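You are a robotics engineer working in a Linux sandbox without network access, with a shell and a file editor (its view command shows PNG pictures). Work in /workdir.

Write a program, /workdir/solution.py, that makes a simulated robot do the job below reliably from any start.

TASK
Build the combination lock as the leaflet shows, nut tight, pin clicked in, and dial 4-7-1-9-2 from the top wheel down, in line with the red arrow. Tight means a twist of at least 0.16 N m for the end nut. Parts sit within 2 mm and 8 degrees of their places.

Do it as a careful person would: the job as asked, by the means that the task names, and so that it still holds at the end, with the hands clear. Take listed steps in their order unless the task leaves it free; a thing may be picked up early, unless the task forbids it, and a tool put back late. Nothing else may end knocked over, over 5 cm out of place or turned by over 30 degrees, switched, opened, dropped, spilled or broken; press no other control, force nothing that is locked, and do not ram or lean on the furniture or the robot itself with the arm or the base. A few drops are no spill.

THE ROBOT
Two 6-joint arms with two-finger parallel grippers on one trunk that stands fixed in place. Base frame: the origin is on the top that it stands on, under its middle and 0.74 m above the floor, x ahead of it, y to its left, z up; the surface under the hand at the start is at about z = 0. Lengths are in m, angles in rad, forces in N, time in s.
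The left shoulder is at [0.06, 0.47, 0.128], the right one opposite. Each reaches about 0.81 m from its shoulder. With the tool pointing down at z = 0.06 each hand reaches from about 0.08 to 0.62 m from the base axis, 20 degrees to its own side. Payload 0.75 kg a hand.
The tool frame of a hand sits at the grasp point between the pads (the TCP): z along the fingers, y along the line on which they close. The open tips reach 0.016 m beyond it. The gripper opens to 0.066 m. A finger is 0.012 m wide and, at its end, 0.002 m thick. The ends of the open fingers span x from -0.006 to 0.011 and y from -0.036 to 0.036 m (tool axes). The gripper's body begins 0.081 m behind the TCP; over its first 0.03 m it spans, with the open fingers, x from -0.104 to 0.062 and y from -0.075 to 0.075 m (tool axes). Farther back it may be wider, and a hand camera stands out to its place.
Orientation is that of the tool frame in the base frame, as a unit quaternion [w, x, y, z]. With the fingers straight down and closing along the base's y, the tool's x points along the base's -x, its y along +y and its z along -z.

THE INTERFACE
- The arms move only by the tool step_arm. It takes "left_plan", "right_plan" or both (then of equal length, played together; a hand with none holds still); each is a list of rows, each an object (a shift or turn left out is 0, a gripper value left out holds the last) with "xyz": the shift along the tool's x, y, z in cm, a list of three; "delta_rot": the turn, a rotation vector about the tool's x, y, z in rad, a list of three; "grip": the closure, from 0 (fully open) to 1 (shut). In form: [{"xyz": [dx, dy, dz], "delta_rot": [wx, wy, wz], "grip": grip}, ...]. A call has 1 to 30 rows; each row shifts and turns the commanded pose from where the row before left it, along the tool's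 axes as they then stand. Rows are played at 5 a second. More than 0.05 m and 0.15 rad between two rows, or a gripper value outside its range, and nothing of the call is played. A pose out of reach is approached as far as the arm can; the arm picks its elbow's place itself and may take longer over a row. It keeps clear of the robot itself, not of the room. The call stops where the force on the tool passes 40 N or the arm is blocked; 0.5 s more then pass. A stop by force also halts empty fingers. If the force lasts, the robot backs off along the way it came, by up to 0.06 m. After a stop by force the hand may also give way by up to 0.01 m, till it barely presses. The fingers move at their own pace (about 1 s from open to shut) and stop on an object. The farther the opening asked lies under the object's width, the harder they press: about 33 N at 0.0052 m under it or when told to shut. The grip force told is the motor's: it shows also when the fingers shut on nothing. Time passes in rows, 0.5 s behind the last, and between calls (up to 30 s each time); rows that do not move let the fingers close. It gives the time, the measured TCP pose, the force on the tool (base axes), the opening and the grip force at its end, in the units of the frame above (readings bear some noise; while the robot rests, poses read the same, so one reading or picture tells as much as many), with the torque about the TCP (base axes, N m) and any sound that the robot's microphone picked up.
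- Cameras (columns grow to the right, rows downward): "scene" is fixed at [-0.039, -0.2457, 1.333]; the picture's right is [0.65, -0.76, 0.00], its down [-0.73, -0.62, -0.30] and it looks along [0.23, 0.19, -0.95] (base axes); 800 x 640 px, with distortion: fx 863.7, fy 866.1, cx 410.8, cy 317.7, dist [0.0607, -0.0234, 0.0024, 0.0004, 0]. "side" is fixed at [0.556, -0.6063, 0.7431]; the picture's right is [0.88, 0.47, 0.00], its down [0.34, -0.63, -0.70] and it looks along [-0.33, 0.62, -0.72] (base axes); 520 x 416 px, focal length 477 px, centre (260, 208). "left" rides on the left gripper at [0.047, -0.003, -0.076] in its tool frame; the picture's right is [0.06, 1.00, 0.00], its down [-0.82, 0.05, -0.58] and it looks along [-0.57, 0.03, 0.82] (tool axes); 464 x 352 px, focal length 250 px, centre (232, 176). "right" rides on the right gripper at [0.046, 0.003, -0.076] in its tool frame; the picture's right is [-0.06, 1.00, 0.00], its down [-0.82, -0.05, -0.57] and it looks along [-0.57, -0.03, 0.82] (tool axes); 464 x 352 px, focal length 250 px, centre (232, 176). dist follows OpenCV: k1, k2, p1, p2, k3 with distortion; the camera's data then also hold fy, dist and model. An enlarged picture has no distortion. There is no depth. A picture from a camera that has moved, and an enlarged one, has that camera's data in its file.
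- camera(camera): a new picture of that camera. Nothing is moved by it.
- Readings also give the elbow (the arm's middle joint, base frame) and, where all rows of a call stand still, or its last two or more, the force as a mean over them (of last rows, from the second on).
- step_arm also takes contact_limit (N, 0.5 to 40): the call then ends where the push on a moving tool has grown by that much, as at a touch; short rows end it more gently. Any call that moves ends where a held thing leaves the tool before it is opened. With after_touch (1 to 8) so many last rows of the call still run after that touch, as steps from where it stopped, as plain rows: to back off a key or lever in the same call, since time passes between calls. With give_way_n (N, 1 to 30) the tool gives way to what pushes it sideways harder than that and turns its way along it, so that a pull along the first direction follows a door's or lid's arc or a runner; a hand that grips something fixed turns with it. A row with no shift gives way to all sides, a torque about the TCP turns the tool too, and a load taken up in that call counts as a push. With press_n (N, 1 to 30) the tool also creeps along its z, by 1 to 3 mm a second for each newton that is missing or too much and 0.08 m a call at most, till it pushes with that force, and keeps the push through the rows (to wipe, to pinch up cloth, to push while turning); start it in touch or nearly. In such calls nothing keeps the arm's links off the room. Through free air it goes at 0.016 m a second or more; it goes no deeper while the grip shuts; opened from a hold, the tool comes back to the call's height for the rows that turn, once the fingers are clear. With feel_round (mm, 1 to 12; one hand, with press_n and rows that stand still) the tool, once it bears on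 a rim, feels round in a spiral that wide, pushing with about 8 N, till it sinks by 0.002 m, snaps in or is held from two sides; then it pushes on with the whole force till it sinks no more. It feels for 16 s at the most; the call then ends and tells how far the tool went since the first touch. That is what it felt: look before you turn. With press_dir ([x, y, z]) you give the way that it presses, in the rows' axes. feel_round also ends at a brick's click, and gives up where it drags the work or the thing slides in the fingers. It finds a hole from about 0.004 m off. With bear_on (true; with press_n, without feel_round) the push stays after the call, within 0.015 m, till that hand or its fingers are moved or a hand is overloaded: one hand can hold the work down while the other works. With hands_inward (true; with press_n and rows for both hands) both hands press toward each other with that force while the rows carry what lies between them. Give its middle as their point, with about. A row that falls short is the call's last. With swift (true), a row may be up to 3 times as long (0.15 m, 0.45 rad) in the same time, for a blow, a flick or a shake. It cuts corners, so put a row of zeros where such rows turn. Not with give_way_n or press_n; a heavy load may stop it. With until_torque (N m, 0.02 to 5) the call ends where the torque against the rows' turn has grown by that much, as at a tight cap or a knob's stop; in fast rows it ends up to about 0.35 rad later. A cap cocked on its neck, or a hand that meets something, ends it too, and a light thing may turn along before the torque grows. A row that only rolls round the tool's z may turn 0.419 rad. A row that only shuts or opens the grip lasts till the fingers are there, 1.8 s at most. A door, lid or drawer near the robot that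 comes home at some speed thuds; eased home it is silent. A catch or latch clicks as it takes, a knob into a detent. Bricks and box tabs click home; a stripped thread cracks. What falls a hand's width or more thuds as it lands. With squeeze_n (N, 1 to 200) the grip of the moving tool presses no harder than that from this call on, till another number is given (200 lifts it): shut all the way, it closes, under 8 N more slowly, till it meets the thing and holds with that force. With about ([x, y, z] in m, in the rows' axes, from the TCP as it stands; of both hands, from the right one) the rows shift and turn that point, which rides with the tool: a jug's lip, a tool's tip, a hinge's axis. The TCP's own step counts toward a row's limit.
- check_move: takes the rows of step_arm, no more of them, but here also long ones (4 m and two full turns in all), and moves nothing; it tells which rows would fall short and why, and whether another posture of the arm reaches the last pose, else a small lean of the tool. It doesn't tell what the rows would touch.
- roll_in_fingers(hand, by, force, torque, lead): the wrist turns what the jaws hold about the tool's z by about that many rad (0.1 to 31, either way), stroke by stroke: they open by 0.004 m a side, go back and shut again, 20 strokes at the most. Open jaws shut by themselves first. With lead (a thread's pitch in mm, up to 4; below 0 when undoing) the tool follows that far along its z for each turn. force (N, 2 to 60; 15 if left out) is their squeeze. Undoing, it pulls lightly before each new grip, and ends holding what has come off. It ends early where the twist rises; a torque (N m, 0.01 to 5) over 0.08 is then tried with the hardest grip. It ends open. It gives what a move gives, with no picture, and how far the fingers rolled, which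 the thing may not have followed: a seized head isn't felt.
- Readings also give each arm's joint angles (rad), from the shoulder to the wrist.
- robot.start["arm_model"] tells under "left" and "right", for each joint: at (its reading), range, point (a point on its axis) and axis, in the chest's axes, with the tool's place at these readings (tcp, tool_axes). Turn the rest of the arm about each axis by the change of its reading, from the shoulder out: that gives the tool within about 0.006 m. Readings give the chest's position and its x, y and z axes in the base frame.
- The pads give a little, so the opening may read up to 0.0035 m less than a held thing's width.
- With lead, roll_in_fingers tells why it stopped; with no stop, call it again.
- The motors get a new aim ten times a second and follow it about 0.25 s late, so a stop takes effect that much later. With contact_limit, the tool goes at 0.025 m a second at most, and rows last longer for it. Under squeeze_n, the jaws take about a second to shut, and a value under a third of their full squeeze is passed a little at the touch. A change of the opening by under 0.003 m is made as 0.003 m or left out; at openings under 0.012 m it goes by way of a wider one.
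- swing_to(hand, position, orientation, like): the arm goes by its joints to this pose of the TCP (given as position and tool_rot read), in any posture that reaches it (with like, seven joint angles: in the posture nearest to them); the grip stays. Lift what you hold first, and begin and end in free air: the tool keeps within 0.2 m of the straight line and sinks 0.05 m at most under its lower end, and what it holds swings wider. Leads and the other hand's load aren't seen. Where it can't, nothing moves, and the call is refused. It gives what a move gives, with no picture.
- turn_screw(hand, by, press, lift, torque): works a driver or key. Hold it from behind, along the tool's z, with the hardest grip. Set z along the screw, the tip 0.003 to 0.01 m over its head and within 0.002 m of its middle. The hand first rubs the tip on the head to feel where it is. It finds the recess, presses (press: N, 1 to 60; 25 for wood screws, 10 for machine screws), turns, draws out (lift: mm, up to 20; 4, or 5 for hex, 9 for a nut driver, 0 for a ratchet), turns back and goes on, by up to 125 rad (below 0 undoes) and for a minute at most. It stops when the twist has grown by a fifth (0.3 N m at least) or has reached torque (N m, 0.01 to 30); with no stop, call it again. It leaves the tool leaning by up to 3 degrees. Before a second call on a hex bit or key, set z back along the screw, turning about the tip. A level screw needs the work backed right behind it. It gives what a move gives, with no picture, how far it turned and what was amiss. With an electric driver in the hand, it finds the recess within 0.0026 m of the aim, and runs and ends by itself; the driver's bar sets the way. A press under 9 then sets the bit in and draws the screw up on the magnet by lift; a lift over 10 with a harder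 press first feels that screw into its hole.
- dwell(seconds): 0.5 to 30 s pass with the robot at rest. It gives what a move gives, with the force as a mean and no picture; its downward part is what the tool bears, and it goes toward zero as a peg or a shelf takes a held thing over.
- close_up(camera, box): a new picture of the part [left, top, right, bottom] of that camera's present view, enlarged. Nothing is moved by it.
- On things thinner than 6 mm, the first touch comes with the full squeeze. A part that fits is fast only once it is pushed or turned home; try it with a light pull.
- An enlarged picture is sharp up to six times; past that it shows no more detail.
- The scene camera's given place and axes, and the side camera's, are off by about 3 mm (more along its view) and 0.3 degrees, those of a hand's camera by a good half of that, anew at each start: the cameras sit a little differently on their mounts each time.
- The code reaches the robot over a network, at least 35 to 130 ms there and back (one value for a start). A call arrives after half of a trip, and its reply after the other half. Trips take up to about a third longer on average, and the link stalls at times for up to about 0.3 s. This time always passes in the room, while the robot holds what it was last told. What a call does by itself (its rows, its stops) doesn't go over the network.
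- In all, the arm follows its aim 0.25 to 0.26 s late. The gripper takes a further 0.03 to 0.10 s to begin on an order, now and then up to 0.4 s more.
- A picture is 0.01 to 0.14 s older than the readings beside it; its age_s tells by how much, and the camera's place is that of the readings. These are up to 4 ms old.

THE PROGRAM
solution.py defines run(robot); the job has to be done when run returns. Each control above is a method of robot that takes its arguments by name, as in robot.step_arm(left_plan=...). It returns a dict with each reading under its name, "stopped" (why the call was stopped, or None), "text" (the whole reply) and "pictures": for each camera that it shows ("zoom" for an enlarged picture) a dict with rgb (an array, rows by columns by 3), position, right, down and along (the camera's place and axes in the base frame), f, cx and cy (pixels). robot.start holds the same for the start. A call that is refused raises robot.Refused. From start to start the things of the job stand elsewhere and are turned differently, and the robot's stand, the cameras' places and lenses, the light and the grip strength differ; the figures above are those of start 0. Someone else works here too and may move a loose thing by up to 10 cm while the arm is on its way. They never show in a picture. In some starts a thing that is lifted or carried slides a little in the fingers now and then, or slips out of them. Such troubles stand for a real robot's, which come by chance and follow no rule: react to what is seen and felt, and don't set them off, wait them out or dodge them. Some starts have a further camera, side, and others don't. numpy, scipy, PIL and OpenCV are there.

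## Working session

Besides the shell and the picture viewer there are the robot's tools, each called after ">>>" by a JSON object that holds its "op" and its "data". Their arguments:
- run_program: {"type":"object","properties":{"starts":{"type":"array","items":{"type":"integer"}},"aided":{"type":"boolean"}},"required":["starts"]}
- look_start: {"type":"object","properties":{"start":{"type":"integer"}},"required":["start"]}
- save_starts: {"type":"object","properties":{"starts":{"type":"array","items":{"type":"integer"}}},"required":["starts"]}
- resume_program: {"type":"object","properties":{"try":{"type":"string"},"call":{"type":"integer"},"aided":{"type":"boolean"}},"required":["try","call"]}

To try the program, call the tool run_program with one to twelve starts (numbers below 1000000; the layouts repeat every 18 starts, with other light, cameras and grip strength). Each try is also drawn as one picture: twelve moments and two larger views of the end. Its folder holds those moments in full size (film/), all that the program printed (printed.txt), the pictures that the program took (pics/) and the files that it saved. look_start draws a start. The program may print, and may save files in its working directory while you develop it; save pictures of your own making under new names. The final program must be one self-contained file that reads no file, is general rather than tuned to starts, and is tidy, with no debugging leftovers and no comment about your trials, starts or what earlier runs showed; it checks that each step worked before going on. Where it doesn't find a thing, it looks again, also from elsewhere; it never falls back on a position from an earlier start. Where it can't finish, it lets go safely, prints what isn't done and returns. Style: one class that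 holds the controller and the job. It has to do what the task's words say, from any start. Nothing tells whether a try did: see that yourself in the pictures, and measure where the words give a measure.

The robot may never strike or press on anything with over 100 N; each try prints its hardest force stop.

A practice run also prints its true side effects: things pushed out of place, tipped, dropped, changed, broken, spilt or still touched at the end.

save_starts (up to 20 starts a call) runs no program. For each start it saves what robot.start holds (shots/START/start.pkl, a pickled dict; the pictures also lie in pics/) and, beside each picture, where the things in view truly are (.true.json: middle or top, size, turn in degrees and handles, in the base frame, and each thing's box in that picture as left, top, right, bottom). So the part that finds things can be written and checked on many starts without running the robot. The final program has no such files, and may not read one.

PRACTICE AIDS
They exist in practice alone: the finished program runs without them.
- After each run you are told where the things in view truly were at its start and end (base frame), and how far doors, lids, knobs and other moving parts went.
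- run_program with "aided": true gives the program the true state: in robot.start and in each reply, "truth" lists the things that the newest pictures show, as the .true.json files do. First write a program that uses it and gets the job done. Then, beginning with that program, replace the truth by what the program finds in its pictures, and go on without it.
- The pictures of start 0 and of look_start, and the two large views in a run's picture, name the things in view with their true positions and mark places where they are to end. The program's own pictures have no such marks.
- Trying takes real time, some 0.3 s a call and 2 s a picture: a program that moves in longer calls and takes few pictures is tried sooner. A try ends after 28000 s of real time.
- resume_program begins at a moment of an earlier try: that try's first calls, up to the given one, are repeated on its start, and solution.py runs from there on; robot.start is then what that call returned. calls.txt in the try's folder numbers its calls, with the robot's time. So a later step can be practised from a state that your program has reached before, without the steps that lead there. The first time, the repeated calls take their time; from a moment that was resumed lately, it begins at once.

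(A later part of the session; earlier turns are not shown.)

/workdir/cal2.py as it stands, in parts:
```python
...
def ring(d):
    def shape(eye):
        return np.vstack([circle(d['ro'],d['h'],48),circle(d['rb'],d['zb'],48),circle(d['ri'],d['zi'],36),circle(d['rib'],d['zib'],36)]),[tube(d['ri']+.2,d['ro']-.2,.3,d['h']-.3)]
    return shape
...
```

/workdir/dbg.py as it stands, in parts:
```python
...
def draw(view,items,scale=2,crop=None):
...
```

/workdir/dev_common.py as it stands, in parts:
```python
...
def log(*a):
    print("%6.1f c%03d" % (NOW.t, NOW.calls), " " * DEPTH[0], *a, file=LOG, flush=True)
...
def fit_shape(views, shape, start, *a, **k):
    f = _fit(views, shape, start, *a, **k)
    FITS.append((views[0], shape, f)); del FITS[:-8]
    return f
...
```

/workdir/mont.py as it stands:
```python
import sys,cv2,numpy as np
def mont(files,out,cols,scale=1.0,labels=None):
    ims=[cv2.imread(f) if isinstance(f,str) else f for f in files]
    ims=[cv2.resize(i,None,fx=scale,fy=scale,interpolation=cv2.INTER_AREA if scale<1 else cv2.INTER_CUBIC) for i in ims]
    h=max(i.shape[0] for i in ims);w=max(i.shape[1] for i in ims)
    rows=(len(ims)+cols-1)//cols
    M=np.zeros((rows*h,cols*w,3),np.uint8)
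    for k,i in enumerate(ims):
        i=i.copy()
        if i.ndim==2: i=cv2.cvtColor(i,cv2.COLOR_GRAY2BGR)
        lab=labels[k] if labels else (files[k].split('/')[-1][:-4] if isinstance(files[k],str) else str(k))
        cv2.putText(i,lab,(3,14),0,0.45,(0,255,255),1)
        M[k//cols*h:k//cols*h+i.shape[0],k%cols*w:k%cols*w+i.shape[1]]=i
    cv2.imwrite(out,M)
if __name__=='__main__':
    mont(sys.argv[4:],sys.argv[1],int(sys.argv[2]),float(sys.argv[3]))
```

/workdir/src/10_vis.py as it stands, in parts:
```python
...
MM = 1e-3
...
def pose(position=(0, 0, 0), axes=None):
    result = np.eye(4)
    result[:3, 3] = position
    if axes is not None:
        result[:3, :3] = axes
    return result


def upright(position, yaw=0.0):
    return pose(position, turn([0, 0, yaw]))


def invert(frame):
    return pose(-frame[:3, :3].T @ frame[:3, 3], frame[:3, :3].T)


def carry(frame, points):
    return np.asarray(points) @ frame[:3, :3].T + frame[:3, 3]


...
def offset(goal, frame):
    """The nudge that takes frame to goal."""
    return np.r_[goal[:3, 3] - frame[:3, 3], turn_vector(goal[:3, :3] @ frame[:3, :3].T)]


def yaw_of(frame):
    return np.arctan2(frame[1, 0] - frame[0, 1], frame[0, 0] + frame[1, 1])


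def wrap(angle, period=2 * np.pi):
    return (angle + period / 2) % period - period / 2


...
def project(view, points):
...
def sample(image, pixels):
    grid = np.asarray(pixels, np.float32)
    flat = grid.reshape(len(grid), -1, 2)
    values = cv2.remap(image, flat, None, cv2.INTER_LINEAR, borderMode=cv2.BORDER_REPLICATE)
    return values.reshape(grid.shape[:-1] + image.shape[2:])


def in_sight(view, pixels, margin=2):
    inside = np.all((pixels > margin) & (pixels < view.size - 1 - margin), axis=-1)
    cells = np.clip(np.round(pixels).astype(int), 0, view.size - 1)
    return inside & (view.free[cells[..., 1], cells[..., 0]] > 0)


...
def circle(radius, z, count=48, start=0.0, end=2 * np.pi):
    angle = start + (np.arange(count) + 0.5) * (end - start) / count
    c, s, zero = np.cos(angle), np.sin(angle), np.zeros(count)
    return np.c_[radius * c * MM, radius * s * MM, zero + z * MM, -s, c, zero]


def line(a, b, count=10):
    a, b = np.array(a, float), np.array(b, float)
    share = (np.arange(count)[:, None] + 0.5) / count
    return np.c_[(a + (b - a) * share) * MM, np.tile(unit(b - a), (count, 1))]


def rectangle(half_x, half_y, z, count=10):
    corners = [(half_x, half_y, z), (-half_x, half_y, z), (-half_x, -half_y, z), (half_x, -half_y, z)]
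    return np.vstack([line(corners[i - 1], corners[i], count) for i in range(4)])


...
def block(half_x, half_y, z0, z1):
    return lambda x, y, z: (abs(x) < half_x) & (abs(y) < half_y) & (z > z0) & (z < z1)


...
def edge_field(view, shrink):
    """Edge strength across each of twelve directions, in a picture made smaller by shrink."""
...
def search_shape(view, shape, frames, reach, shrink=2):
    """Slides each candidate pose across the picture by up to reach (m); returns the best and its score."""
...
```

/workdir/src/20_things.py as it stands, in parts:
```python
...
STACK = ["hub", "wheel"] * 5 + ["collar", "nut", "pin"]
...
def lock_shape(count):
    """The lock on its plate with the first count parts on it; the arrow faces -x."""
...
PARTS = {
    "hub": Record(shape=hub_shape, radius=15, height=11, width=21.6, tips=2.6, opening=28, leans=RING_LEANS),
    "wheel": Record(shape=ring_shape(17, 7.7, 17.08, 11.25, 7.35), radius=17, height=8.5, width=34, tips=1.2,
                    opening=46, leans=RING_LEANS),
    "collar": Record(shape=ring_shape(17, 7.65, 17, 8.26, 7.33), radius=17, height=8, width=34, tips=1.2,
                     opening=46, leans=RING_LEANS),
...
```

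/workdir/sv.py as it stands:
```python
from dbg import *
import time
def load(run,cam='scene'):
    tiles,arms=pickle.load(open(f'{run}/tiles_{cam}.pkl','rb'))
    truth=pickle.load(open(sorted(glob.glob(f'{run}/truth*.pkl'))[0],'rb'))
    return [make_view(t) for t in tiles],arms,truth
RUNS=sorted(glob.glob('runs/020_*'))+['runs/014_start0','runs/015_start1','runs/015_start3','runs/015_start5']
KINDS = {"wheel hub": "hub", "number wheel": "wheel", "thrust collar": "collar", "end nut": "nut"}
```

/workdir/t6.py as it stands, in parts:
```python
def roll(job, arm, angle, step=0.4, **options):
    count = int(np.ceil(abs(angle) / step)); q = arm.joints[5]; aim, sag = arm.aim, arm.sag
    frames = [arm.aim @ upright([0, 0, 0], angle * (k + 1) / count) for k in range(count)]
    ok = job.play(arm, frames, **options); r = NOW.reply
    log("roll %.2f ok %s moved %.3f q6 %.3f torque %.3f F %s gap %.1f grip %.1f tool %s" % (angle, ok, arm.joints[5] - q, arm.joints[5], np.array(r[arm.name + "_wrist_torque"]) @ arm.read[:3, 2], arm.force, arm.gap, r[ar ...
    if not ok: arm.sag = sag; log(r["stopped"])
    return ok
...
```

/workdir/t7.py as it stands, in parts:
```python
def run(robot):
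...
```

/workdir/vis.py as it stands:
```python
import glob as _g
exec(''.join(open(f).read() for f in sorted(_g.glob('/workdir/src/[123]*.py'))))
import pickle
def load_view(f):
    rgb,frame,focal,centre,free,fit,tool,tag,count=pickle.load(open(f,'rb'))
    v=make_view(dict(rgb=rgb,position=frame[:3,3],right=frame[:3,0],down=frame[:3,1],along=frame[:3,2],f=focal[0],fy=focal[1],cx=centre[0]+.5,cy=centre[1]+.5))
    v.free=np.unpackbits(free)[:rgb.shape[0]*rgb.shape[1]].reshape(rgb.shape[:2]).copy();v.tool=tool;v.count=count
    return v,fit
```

View /workdir/v/a.jpg

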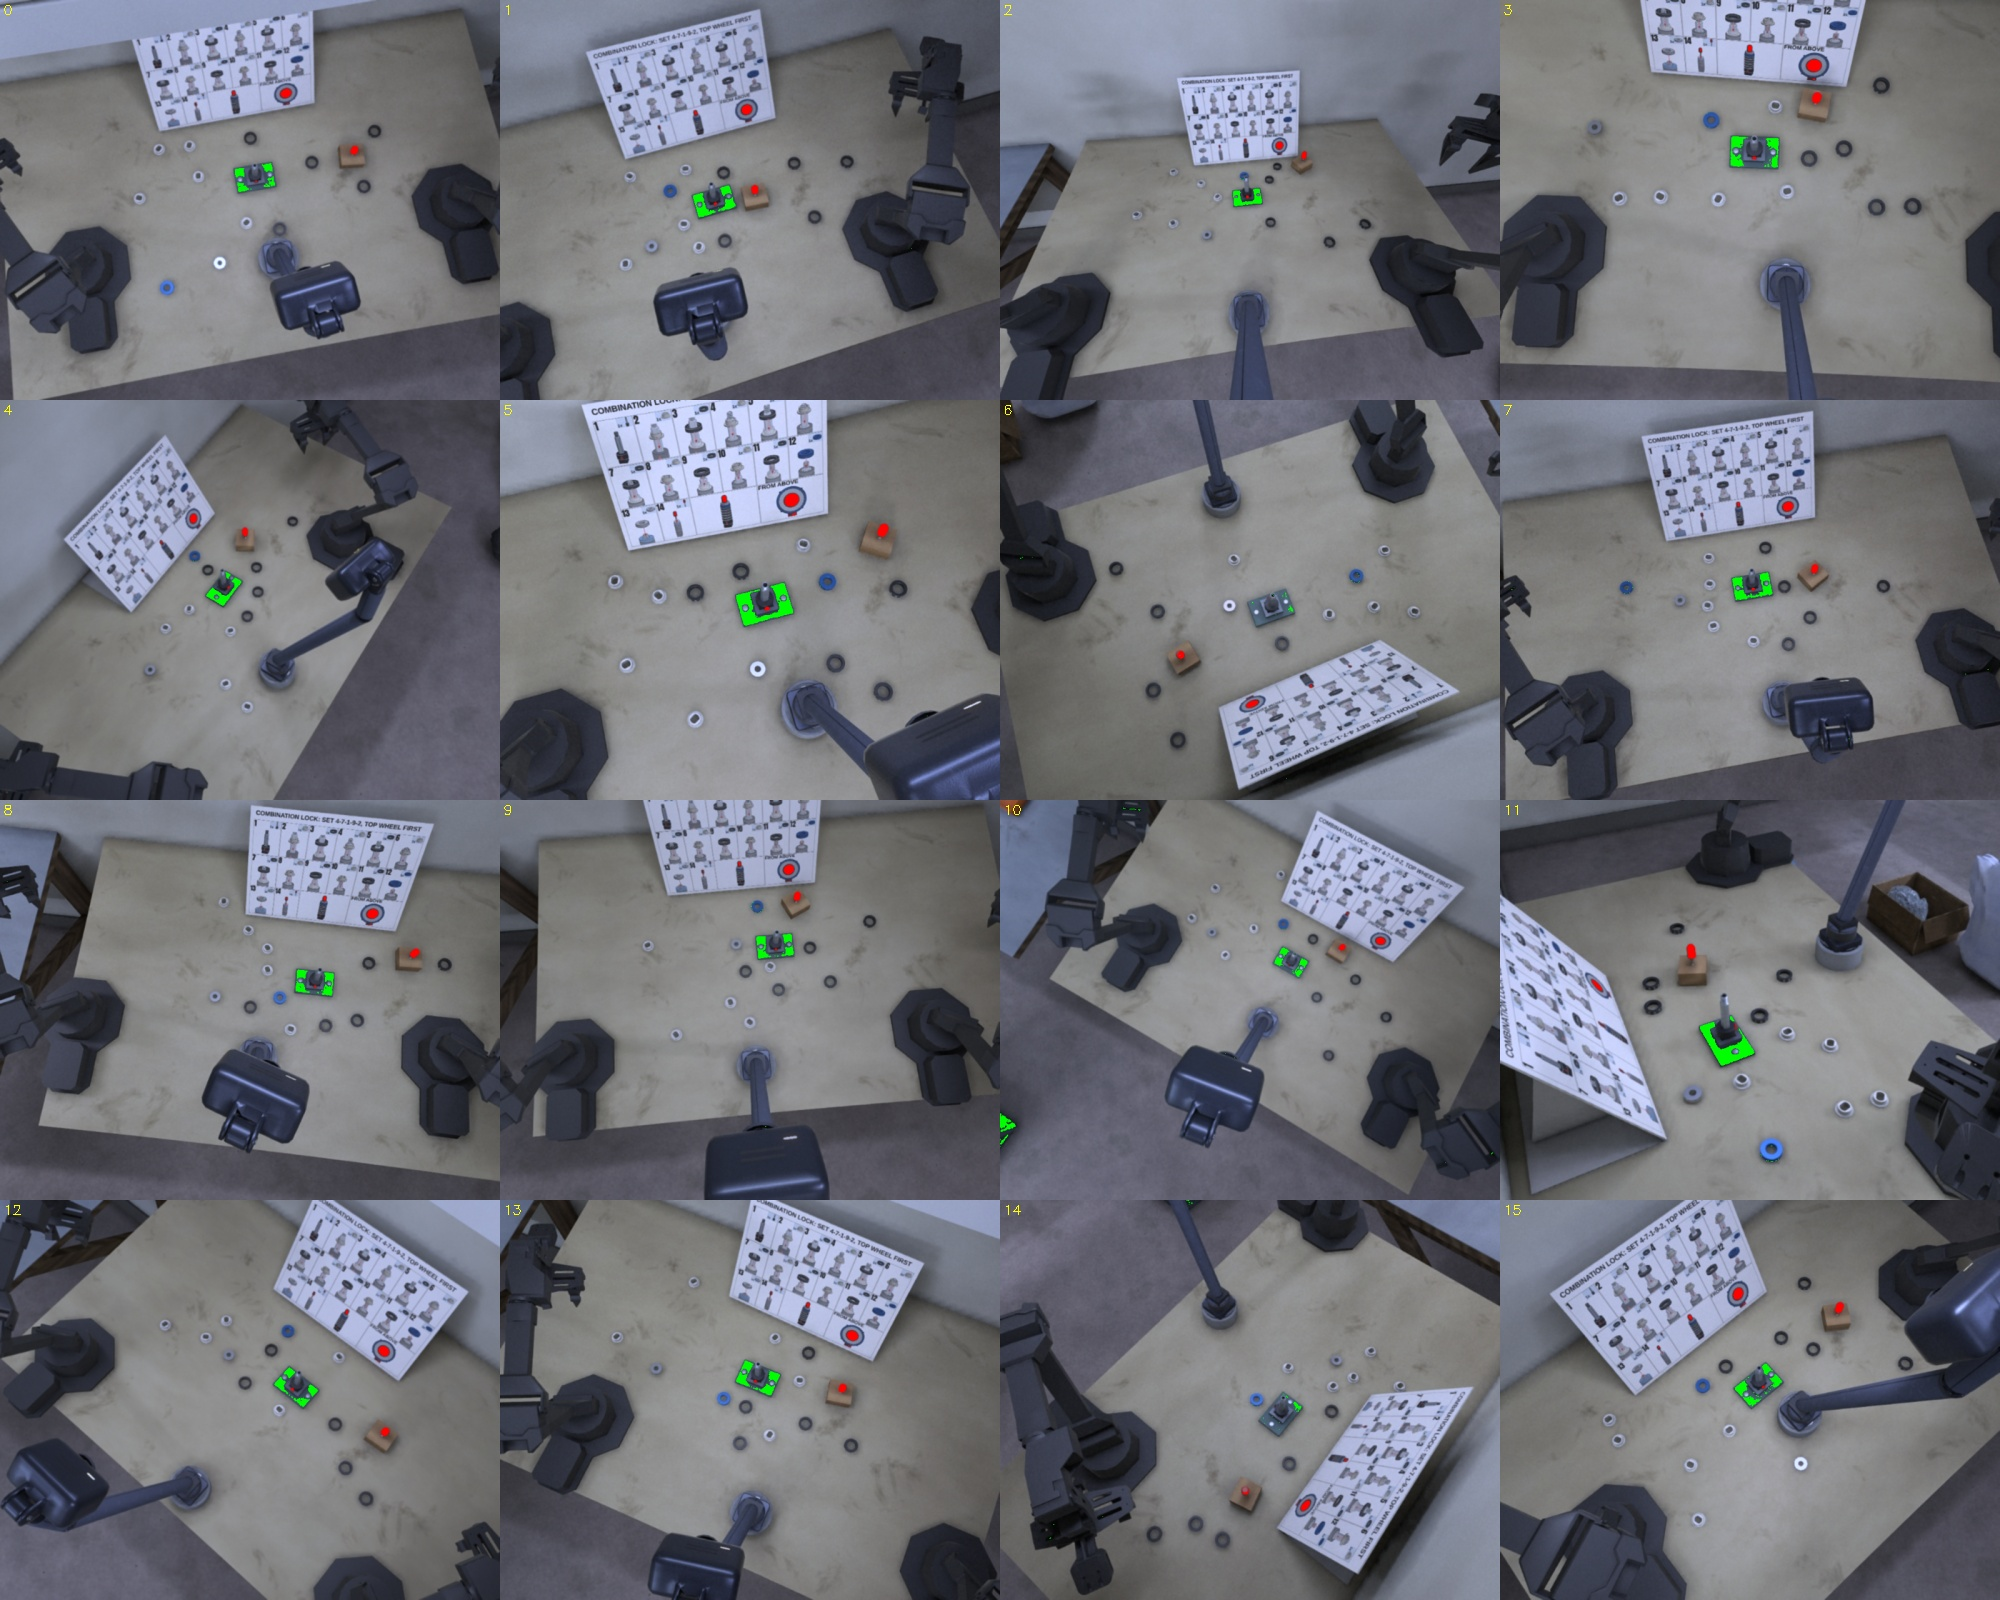

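```bash
cd /workdir && cat > src/30_survey.py <<'EOF'


# ---------------------------------------------------------------- finding things on the table

TABLE = np.array([[-0.16, -0.62], [0.72, 0.62]])
FLAT_FIT = np.array([0.01, 0.01, 0.5 * MM, 0.01, 0.01, 0.2])
LEAFLET_DISC = np.array([30, -135, 42]) * MM


def leaflet_shape(eye):
    """The leaflet on its easel, from the middle of its foot."""
    corners = [(0, -210, 1), (0, 210, 1), (193, 210, 265), (193, -210, 265)]
    return np.vstack([line(corners[k - 1], corners[k], 30 if k else 15) for k in range(4)]), []


def stand_shape(eye):
    """The pin's stand; of its sides, the edges that face away are hidden."""
    posts = [line((x, y, 2), (x, y, 32), 4) for x in (-28, 28) for y in (-30, 30)]
    return np.vstack([rectangle(28, 30, 33.5), rectangle(28, 30, 0.5)] + posts), [block(27.7, 29.7, 0, 33.2)]


def crop(view, point, extent):
    """The part of a view within extent of a point."""
    half = extent / np.linalg.norm(point - view.frame[:3, 3]) * view.focal[0]
    low = np.clip(project(view, point) - half, 0, view.size - 16).astype(int)
    high = np.clip(project(view, point) + half, low + 16, view.size).astype(int)
    cut = (slice(low[1], high[1]), slice(low[0], high[0]))
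    return Record(**{**vars(view), "rgb": view.rgb[cut], "tone": view.tone[cut], "free": view.free[cut],
                     "centre": view.centre - low, "size": high - low})


def from_above(view, height, cell):
    """The view laid on a level plane: its points, their colours, and which of them are seen."""
    rays = np.c_[(view.size * [[0, 0], [1, 0], [0, 1], [1, 1]] - view.centre) / view.focal, np.ones(4)]
    rays = rays @ view.frame[:3, :3].T
    corners = view.frame[:2, 3] + rays[:, :2] * (height - view.frame[2, 3]) / np.minimum(rays[:, 2:], -0.05)
    low = np.clip(corners.min(0), TABLE[0], TABLE[1] - 0.02)
    high = np.clip(corners.max(0), low + 0.02, TABLE[1])
    grid = np.stack(np.meshgrid(np.arange(low[0], high[0], cell), np.arange(low[1], high[1], cell), height), -1)[:, :, 0]
    pixels = project(view, grid)
    return Record(grid=grid, tone=sample(view.tone, pixels), free=in_sight(view, pixels).astype(np.uint8))


def table_colour(view):
    plan = from_above(view, 0.0, 0.01)
    middle = (plan.free > 0) & (abs(plan.grid[..., 0] - 0.22) < 0.2) & (abs(plan.grid[..., 1]) < 0.38)
    return np.median(plan.tone[middle] if middle.sum() > 50 else view.tone.reshape(-1, 3), 0)


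def tint(view, tone):
    """Red, green and blue as shares of the table's."""
    return np.moveaxis((tone / view.table) ** 2, -1, 0)


def tint_at(view, frame, curves):
    return tint(view, np.median(sample(view.tone, project(view, carry(frame, curves[:, :3]))[None]), (0, 1)))


def is_red(red, green, blue):
    return (red > 1.8 * green) & (red > 0.25)


def is_green(red, green, blue):
    return (green > 1.18 * red) & (blue < 1.35 * green) & (green > 0.3)


def ring_colour(kind, red, green, blue):
    if kind == "collar":
        return blue > 2.1 * red
    return 0.9 * red < blue < 2 * red and {"hub": green > 0.75, "wheel": green < 0.9, "nut": green > 0.55}[kind]


def roundness(plan):
    """How much each cell, of one millimetre, looks like the middle of a ring."""
    field, angles = edge_field(plan, 1), np.arange(24) * np.pi / 12
    return np.max([np.mean([np.roll(field[k % 12], (-round(radius * np.sin(a)), -round(radius * np.cos(a))), (0, 1))
                            for k, a in enumerate(angles)], 0) for radius in (17, 15, 11)], 0)


def likely_spots(views, height, size, least, colour=None):
    """Places with a patch of that colour and size (mm), or else a ring, each with the view that shows it best."""
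    found, spots = [], []
    for view in views:
        plan = from_above(view, height, MM)
        if colour is None:
            score = roundness(plan)
        else:
            score = cv2.GaussianBlur((colour(*tint(view, plan.tone)) * plan.free).astype(np.float32), (0, 0), size / 3)
        peaks = (score > least) & (score == cv2.dilate(score, np.ones((size, size))))
        found += list(zip(score[peaks], plan.grid[peaks]))
    for _, spot in sorted(found, key=lambda item: -item[0]):
        if all(np.linalg.norm(spot - other) > size / 2 * MM for other in spots):
            spots.append(spot)
    return [(min(views, key=lambda view: abs(project(view, spot) / view.size - 0.5).max()), spot) for spot in spots]


def fit_flat(view, shape, foot, yaws, extent, reach):
    """Fits a thing that stands level near foot."""
    near = crop(view, foot + [0, 0, extent / 4], extent)
    start, _ = search_shape(near, shape, [upright(foot, yaw) for yaw in yaws], reach, 1)
    ray = start[:3, 3] - view.frame[:3, 3]
    start = upright(view.frame[:3, 3] + ray * (foot[2] - view.frame[2, 3]) / ray[2], yaw_of(start))
    fit = fit_shape([near], shape, start, FLAT_FIT, widths=(4, 3, 2, 2))
    fit.frame = upright(np.r_[fit.frame[:2, 3], foot[2]], yaw_of(fit.frame))
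    return fit


def best_fit(fits, least):
    return max((fit for fit in fits if fit.support > least), key=lambda fit: fit.support, default=Record(frame=None)).frame


def find_lock(views):
    fits = [fit_flat(view, lock_shape(0), spot * [1, 1, 0], np.linspace(-1.5, 1.5, 31), 0.12, 0.03)
            for view, spot in likely_spots(views, 0.01, 60, 0.15, is_green)[:3]]
    return best_fit(fits, 0.5)


def find_leaflet(whole, views):
    fits = [fit_shape([whole], leaflet_shape, upright(spot, yaw) @ pose(-LEAFLET_DISC), FLAT_FIT, widths=(8, 6, 4, 3, 2))
            for _, spot in likely_spots(views, LEAFLET_DISC[2], 20, 0.3, is_red)[:3] for yaw in np.linspace(-0.5, 0.5, 17)]
    frame = best_fit(fits, 0.45)
    return None if frame is None else upright(np.r_[frame[:2, 3], 0], yaw_of(frame))


def find_stand(views):
    """The stand, found by the pin's head over it."""
    fits = [fit_flat(view, stand_shape, spot * [1, 1, 0], np.arange(24) * np.pi / 24, 0.07, 0.012)
            for view, spot in likely_spots(views, 0.07, 20, 0.15, is_red)[:4]]
    return best_fit(fits, 0.5)


def find_rings(views, wanted, clear):
    """The rings on the table, as many of each kind as wanted lists, at places that are clear."""
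    found = []
    for view, spot in likely_spots(views, 8 * MM, 25, 0.2):
        foot = spot * [1, 1, 0]
        around = tint_at(view, pose(foot), circle(27, 0))
        if not clear(foot) or not 0.45 < around[1] < 1.8 or abs(np.log(around[2] / around[0])) > 0.17:
            continue
        fits = []
        for kind, radius in (("hub", 12.8), ("wheel", 14), ("collar", 12.5), ("nut", 10)):
            yaws = np.arange(12) * np.pi / 12 if kind == "hub" else [0]
            fit = fit_flat(view, PARTS[kind].shape, foot, yaws, 0.04, 0.009)
            if ring_colour(kind, *tint_at(view, fit.frame, circle(radius, 1.5 if kind == "hub" else 8))):
                fits.append(Record(kind=kind, frame=fit.frame, support=fit.support, surveyed=True))
        found += sorted(fits, key=lambda fit: fit.support)[-1:]
    parts = []
    for part in sorted(found, key=lambda part: -part.support):
        if (part.support > 0.6 and sum(other.kind == part.kind for other in parts) < wanted.count(part.kind)
                and all(np.linalg.norm(part.frame[:3, 3] - other.frame[:3, 3]) > 0.022 for other in parts)):
            parts.append(part)
    return parts
EOF
cat > e8.py <<'EOF'
from sv import *
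import sv,sys,multiprocessing as mp
cam=sys.argv[1]
import vis
G=find_lock.__globals__
_bf=G['best_fit'];SUP=[]
def bf(fits,least):
    SUP.append(np.round(sorted([f.support for f in fits])[::-1][:3],2));return _bf(fits,least)
G['best_fit']=bf
def job(run):
    try: views,arms,truth=load(run,cam)
    except Exception: return ''
    t0=time.time();SUP.clear()
    whole=views[0];tiles=views[1:] or [whole]
    for v in views: v.table=table_colour(whole)
    T={t['name']:t for t in truth}
    c=T['combination lock body']['centre'];lock=upright([c[0]+.0017,c[1],0])
    t=T['combination lock leaflet'];leaf=upright([*t['centre'][:2],0],np.radians(t['yaw']+90))@pose([-.0965,0,0])
    t=T['pin stand'];stand=upright([*t['centre'][:2],0],np.radians(t['yaw']+90))
    L=find_lock(tiles);F=find_leaflet(whole,tiles);S=find_stand(tiles)
    e=lambda a,b:'None' if a is None else str((np.r_[offset(a,b)[:2]*1e3,np.degrees(wrap(offset(a,b)[5],np.pi))]).round(1))
    s=f'{run[-7:]} lock {e(L,lock)} {SUP[0]} leaf {e(F,leaf)} {SUP[1]} stand {e(S,stand)} {SUP[2]}'
    def clear(p):
        q=carry(invert(leaf),p);return np.linalg.norm(p-lock[:3,3])>.04 and not(q[0]>0 and abs(q[1])<.21)
    parts=find_rings(tiles,STACK+STACK,clear);err=[];bad=[]
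    for p in parts:
        m=[t for t in truth if KINDS.get(t['name'])==p.kind and np.linalg.norm(t['centre'][:2]-p.frame[:2,3])<.02]
        if m: err.append(np.r_[(p.frame[:2,3]-m[0]['centre'][:2])*1e3,np.degrees(wrap(yaw_of(p.frame)-np.radians(m[0]['yaw']+90),np.pi))*(p.kind=='hub'),p.support])
        else: bad.append((p.kind,p.frame[:2,3].round(2),round(p.support,2)))
    err=np.array(err)
    return s+f'\n      rings {len(err)} mean {err[:,:2].mean(0).round(1)} dev {np.abs(err[:,:2]-err[:,:2].mean(0)).max():.1f} yaw {abs(err[:,2]).max():.0f} minsup {err[:,3].min():.2f} bad {bad} {time.time()-t0:.1f}s'
with mp.Pool(2) as p: print('\n'.join(x for x in p.map(job,RUNS) if x))
EOF
time python3 e8.py scene
```

```text
multiprocessing.pool.RemoteTraceback: 
"""
Traceback (most recent call last):
  File "/workdir/e8.py", line 19, in job
    t=T['pin stand'];stand=upright([*t['centre'][:2],0],np.radians(t['yaw']+90))
      ~^^^^^^^^^^^^^
KeyError: 'pin stand'
"""

The above exception was the direct cause of the following exception:

Traceback (most recent call last):
  File "/workdir/e8.py", line 32, in <module>
    with mp.Pool(2) as p: print('\n'.join(x for x in p.map(job,RUNS) if x))
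                                                     ~~~~~^^^^^^^^^^
KeyError: 'pin stand'

real	0m20.669s
user	0m32.969s
sys	0m1.360s
```

```bash
cd /workdir && sed -i "s/t=T\['pin stand'\]/t=T.get('pin stand',T['locking pin'])/" e8.py && time python3 e8.py scene
```

```text
start20 lock [ 8.   0.6 -0.3] [0.9  0.37] leaf [11.3  5.  -0.3] [0.78 0.7  0.69] stand [ 8.2 -1.4 -0.4] [0.83 0.36 0.24]
      rings 12 mean [7.9 0.8] dev 3.3 yaw 1 minsup 0.66 bad [] 3.5s
start22 lock [1.8 4.4 0.1] [0.92 0.35] leaf [ 5.2  7.4 -0.3] [0.68 0.65 0.54] stand [ 1.9  4.4 -0.1] [0.93 0.33 0.17]
      rings 12 mean [1.8 4.4] dev 1.3 yaw 1 minsup 0.84 bad [] 3.6s
start24 lock [-1.9  0.6  0.1] [0.92 0.91] leaf [-0.1  3.5  0.4] [0.63 0.63 0.63] stand [-2.4  1.2  0.6] [0.94 0.31 0.27]
      rings 12 mean [-2.   0.7] dev 1.4 yaw 1 minsup 0.88 bad [] 4.0s
start25 lock None [0.33 0.31] leaf [ 4.5 -0.9 -0.6] [0.79 0.68 0.66] stand [ 2.3  2.  -0.6] [0.9  0.38 0.37]
      rings 12 mean [3.  2.9] dev 1.2 yaw 1 minsup 0.81 bad [] 2.6s
start26 lock [5.7 0.2 0.2] [0.9 0.9] leaf [ 7.6 -4.2  0.3] [0.55 0.54 0.54] stand [7.1 0.4 0.4] [0.88 0.29 0.22]
      rings 12 mean [5.7 0.2] dev 1.3 yaw 0 minsup 0.78 bad [] 4.1s
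start27 lock [4.1 1.7 0.4] [0.91 0.24] leaf [ 5.6 -3.8  0.4] [0.89 0.78 0.77] stand [5.5 2.8 0.8] [0.92 0.29 0.22]
      rings 12 mean [4.  1.5] dev 2.3 yaw 1 minsup 0.85 bad [] 3.2s
start28 lock [ 1.8 -7.4 -0. ] [0.86 0.4 ] leaf [ 0.8 -6.3 -1.1] [0.58 0.53 0.32] stand [ 2. -7. -0.] [0.95 0.35 0.31]
      rings 12 mean [ 2.1 -7.8] dev 2.7 yaw 2 minsup 0.70 bad [] 3.4s
start29 lock [-9.5 -1.2 -0. ] [0.93 0.34] leaf [-7.   0.6 -0.2] [0.65 0.64 0.6 ] stand [-9.8 -1.8 -0.1] [0.97 0.37 0.18]
      rings 12 mean [-9.4 -1.1] dev 0.9 yaw 1 minsup 0.82 bad [] 3.6s
start30 lock [ 1.9 -2.2 -0.2] [0.9  0.56] leaf [ 4.7 -1.8 -0.1] [0.79 0.66 0.66] stand [ 1.4 -2.4 -0.1] [0.96 0.37 0.19]
      rings 12 mean [ 2.2 -2.2] dev 1.4 yaw 1 minsup 0.77 bad [] 2.9s
start31 lock [2.6 0.7 0.3] [0.91 0.35] leaf [5.2 5.2 0.7] [0.92 0.92 0.89] stand [3.8 0.8 0.4] [0.98 0.34 0.32]
      rings 12 mean [2.4 0.5] dev 2.0 yaw 1 minsup 0.85 bad [] 2.9s
start33 lock [-4.1  1.3  0.1] [0.93 0.47] leaf [-2.8  3.6  0.2] [0.78 0.78 0.71] stand [-3.7  1.6  0.4] [0.95 0.41 0.28]
      rings 12 mean [-4.2  1.1] dev 1.1 yaw 1 minsup 0.79 bad [] 3.8s
start35 lock [-4.  -2.9 -0.1] [0.76] leaf [ -3.7 -10.5  -0.4] [0.63 0.59 0.28] stand [-4.8 -4.7  0.1] [0.76 0.34 0.24]
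      rings 12 mean [-4. -3.] dev 2.4 yaw 1 minsup 0.65 bad [] 3.6s
_start0 lock [-3.3 -4.1 -0.1] [0.92 0.48] leaf [-2.  -3.7 -0.2] [0.65 0.64 0.63] stand [-3.3 -3.5 -0.4] [0.93 0.39 0.22]
      rings 12 mean [-3.2 -4.6] dev 1.4 yaw 1 minsup 0.82 bad [] 3.8s
_start1 lock [14.3  6.5 -0. ] [0.93 0.41] leaf [16.2  4.2 -0.2] [0.76 0.75 0.68] stand [13.1  5.4  0.5] [0.93 0.46 0.22]
      rings 12 mean [13.4  6.6] dev 2.4 yaw 1 minsup 0.83 bad [] 3.4s
_start3 lock [ 2.9  3.9 -0.1] [0.53 0.51] leaf [ 1.1  6.8 -0.5] [0.53 0.46 0.31] stand [ 1.2  3.7 -0.1] [0.97 0.47 0.4 ]
      rings 12 mean [1.4 3.8] dev 1.8 yaw 1 minsup 0.71 bad [] 3.6s
_start5 lock [ 1.2  6.7 -0.1] [0.89 0.33] leaf [3.2 5.5 0.3] [0.71 0.71 0.7 ] stand [ 0.1  8.  -0.3] [0.97 0.26 0.2 ]
      rings 12 mean [1.6 6.8] dev 1.9 yaw 1 minsup 0.76 bad [] 3.6s
real	0m30.158s
user	0m53.641s
sys	0m2.032s
```

```bash
cd /workdir && python3 - <<'EOF'
s=open('src/30_survey.py').read()
s=s.replace("np.linspace(-1.5, 1.5, 31), 0.12, 0.03)","np.linspace(-1.5, 1.5, 31), 0.14, 0.055)").replace("likely_spots(views, 0.01, 60, 0.15, is_green)","likely_spots(views, 0.01, 80, 0.08, is_green)").replace("best_fit(fits, 0.45)","best_fit(fits, 0.42)")
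open('src/30_survey.py','w').write(s)
EOF
python3 e8.py scene | grep lock | cut -c1-70; python3 e8.py side
```

```text
start20 lock [ 7.9  0.4 -0.2] [0.89] leaf [11.3  5.  -0.3] [0.78 0.7  
start22 lock [1.8 4.4 0.1] [0.92 0.92] leaf [ 5.2  7.4 -0.3] [0.68 0.6
start24 lock [-1.9  0.6  0.2] [0.91] leaf [-0.1  3.5  0.4] [0.63 0.63 
start25 lock [ 2.8  2.8 -0.2] [0.93 0.91] leaf [ 4.5 -0.9 -0.6] [0.79 
start26 lock [5.7 0.2 0.2] [0.9 0.9] leaf [ 7.6 -4.2  0.3] [0.55 0.54 
start27 lock [4.1 1.7 0.4] [0.91] leaf [ 5.6 -3.8  0.4] [0.89 0.78 0.7
start28 lock [ 1.8 -7.3 -0. ] [0.86 0.85] leaf [ 0.8 -6.3 -1.1] [0.58 
start29 lock [-9.5 -1.2 -0. ] [0.93] leaf [-7.   0.6 -0.2] [0.65 0.64 
start30 lock [ 1.9 -2.2 -0.2] [0.9 0.9] leaf [ 4.7 -1.8 -0.1] [0.79 0.
start31 lock [2.6 0.7 0.3] [0.92] leaf [5.2 5.2 0.7] [0.92 0.92 0.89] 
start33 lock [-4.1  1.3  0.1] [0.93 0.93] leaf [-2.8  3.6  0.2] [0.78 
start35 lock [-4.  -2.9 -0.1] [0.76] leaf [ -3.7 -10.5  -0.4] [0.63 0.
_start0 lock [-3.3 -4.1 -0.1] [0.93] leaf [-2.  -3.7 -0.2] [0.65 0.64 
_start1 lock [14.3  6.5 -0. ] [0.93] leaf [16.2  4.2 -0.2] [0.76 0.75 
_start3 lock [ 1.3  3.8 -0.1] [0.88 0.52] leaf [ 1.1  6.8 -0.5] [0.53 
_start5 lock [ 1.2  6.7 -0.1] [0.89] leaf [3.2 5.5 0.3] [0.71 0.71 0.7
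start20 lock [-6.8 -5.8 -1.1] [0.86] leaf [-128.4 -116.8  -16.5] [0.44 0.44 0.43] stand [-6.4 -4.9 -0.6] [0.88 0.41 0.36]
      rings 12 mean [-7. -6.] dev 2.1 yaw 6 minsup 0.64 bad [] 3.9s
start22 lock [ 2.1 -2.6 -0. ] [0.88] leaf [ 8.7 -6.6 -3.1] [0.59 0.57 0.57] stand [ 2.1 -2.1 -0.5] [0.94 0.32 0.28]
      rings 12 mean [ 2.1 -2.5] dev 0.9 yaw 1 minsup 0.79 bad [] 3.2s
start24 lock [1.6 0.4 0.2] [0.92] leaf [ 0.7 -9.   0.6] [0.73 0.64 0.54] stand [2.5 1.8 0.6] [0.92 0.47]
      rings 12 mean [1.6 0.5] dev 2.7 yaw 6 minsup 0.86 bad [] 3.5s
start25 lock [-0.8  1.8  0. ] [0.89] leaf [11.  -1.2 -5.2] [0.59 0.57 0.57] stand [-0.2  1.4 -0.1] [0.96 0.36 0.29]
      rings 10 mean [-0.5  1.6] dev 1.3 yaw 1 minsup 0.79 bad [] 3.0s
start26 lock [0.9 2.9 0.3] [0.89 0.89] leaf [-42.5 -14.4  15.2] [0.56 0.55 0.53] stand [ 1.1  3.7 -0.7] [0.94 0.94 0.51]
      rings 10 mean [1.  3.1] dev 1.8 yaw 3 minsup 0.91 bad [('wheel', array([ 0.3 , -0.16]), np.float64(0.61))] 4.4s
start27 lock [ 0.8 -1.1 -0.3] [0.85] leaf [-8.4 -1.6  2.7] [0.66 0.66 0.55] stand [-0.5 -1.5  0.2] [0.82 0.35 0.32]
      rings 10 mean [ 0.9 -1.1] dev 1.3 yaw 8 minsup 0.79 bad [] 3.8s
start28 lock [-1.4 -1.9  0.2] [0.85] leaf [0.2 4.2 0.5] [0.65 0.63 0.56] stand [-0.3 -1.8  0.2] [0.95 0.39 0.36]
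      rings 12 mean [-1.4 -2.1] dev 2.2 yaw 6 minsup 0.80 bad [] 3.1s
start29 lock None [] leaf [ 6.6 71.8 26.6] [0.44 0.39 0.37] stand [-3.   2.9  0.1] [0.94 0.4  0.3 ]
      rings 6 mean [-2.2  2.1] dev 2.3 yaw 1 minsup 0.88 bad [] 2.5s
start30 lock [ 1.6 -2.4  0.1] [0.85 0.85] leaf [  5.  -11.4  -0.4] [0.57 0.56 0.55] stand [ 1.7 -2.6  0.2] [0.92 0.49 0.43]
      rings 12 mean [ 1.7 -2.2] dev 1.1 yaw 10 minsup 0.74 bad [] 4.1s
start31 lock [ 1.4  1.1 -0. ] [0.89] leaf [ 1.2 -6.3  0.4] [0.77 0.77 0.59] stand [1.8 1.2 0.1] [0.89 0.47 0.39]
      rings 12 mean [1.9 1.2] dev 1.6 yaw 3 minsup 0.85 bad [] 2.8s
start33 lock [ 6.1  1.6 -0.1] [0.89] leaf None [0.24 0.23 0.23] stand None [0.4  0.25 0.23]
      rings 9 mean [6.6 2.6] dev 2.7 yaw 6 minsup 0.88 bad [] 3.0s
start35 lock [-0.5 -0.7  0.1] [0.86] leaf [ 2.  -6.6 -0.4] [0.83 0.82 0.82] stand [-1.4 -0.7  0.2] [0.94 0.94 0.38]
      rings 8 mean [-0.5 -0.5] dev 0.7 yaw 3 minsup 0.82 bad [] 3.9s
_start0 lock [ 2.7 -0.5 -0.1] [0.89] leaf [ 3.2 13.2 -0.3] [0.78 0.77 0.56] stand [ 3.  -1.1 -0.5] [0.98 0.59]
      rings 7 mean [ 2.8 -1. ] dev 0.9 yaw 0 minsup 0.74 bad [('nut', array([0.4 , 0.23]), np.float64(0.96))] 1.6s
_start1 lock [-2.9  7.2 -0.2] [0.87] leaf [-1.1 12.6  0.2] [0.53 0.51 0.46] stand [-3.4  7.   0.4] [0.96 0.48 0.42]
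      rings 10 mean [-3.2  7.1] dev 1.1 yaw 11 minsup 0.74 bad [('nut', array([0.5, 0.4]), np.float64(0.95))] 2.0s
_start3 lock [-0.9  0.3  0.8] [0.85] leaf [  6.1 -16.5  -0.1] [0.69 0.66 0.61] stand [-2.2  2.2  0.1] [0.94 0.67 0.54]
      rings 11 mean [-1.4 -0.4] dev 2.7 yaw 9 minsup 0.84 bad [] 1.8s
_start5 lock [0.9 2.3 0.2] [0.91] leaf [4.4 7.1 0.6] [0.6  0.57 0.54] stand [ 1.   1.7 -0.3] [0.97 0.62 0.58]
      rings 7 mean [0.5 1.1] dev 2.3 yaw 34 minsup 0.79 bad [('nut', array([0.07, 0.26]), np.float64(0.91)), ('nut', array([-0.03,  0.32]), np.float64(0.9)), ('hub', array([-0.08,  0.07]), np.float64(0.88))] 1.7s
```

```bash
cd /workdir && cat > e9.py <<'EOF'
from dbg import *
ims=[]
for f in sorted(glob.glob('runs/019_start3/d00[4-7]_digits.pkl')):
    v,lock=load_view(f);truth=pickle.load(open(f[:-3]+'truth','rb'))
    fit=fit_shape([v],lock_shape(13),lock,[.003]*3+[.02]*3,widths=(6,4,3,2,2))
    print(f,fit.support,fit.count,offset(fit.frame,lock),[(round(t['centre'][2]*1e3),t['yaw']) for t in sorted(truth,key=lambda t:t['centre'][2]) if t['name']=='number wheel'])
    a=np.radians(np.arange(90,270,0.4));z=np.arange(116,20,-0.12)
    P=np.stack(np.broadcast_arrays(17*np.cos(a)[None],17*np.sin(a)[None],z[:,None]),-1)*MM
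    s=sample(v.rgb,project(v,carry(fit.frame,P)))
    ims.append((255*(s[...,::-1]/255.)**.6).astype(np.uint8));ims.append(cv2.resize(draw(v,[(lock_shape(13),fit.frame)],1),None,fx=1,fy=1))
mont(ims[0::2],'v/a.jpg',4);mont(ims[1::2],'v/b.jpg',4);print(ims[1].shape)
EOF
python3 e9.py
```

```text
runs/019_start3/d004_digits.pkl 0.7594180994977554 24 [-0.001  0.001 -0.    -0.001  0.005  0.   ] [(48, -14.0), (59, 16.0), (70, 46.0), (81, -1.0), (92, 134.0)]
runs/019_start3/d005_digits.pkl 0.8571428571428571 21 [-0.     0.    -0.    -0.003  0.    -0.001] [(48, -14.0), (59, 16.0), (70, 46.0), (81, -1.0), (92, 134.0)]
runs/019_start3/d006_digits.pkl 0.7613042846873954 27 [ 0.    -0.001 -0.001 -0.006 -0.002 -0.004] [(48, -14.0), (59, 16.0), (70, 46.0), (81, -1.0), (92, 134.0)]
runs/019_start3/d007_digits.pkl 0.9045720873754236 79 [-0.    -0.001  0.001 -0.003 -0.003 -0.006] [(48, -14.0), (59, 16.0), (70, 46.0), (81, -1.0), (92, 134.0)]
(352, 464, 3)
```

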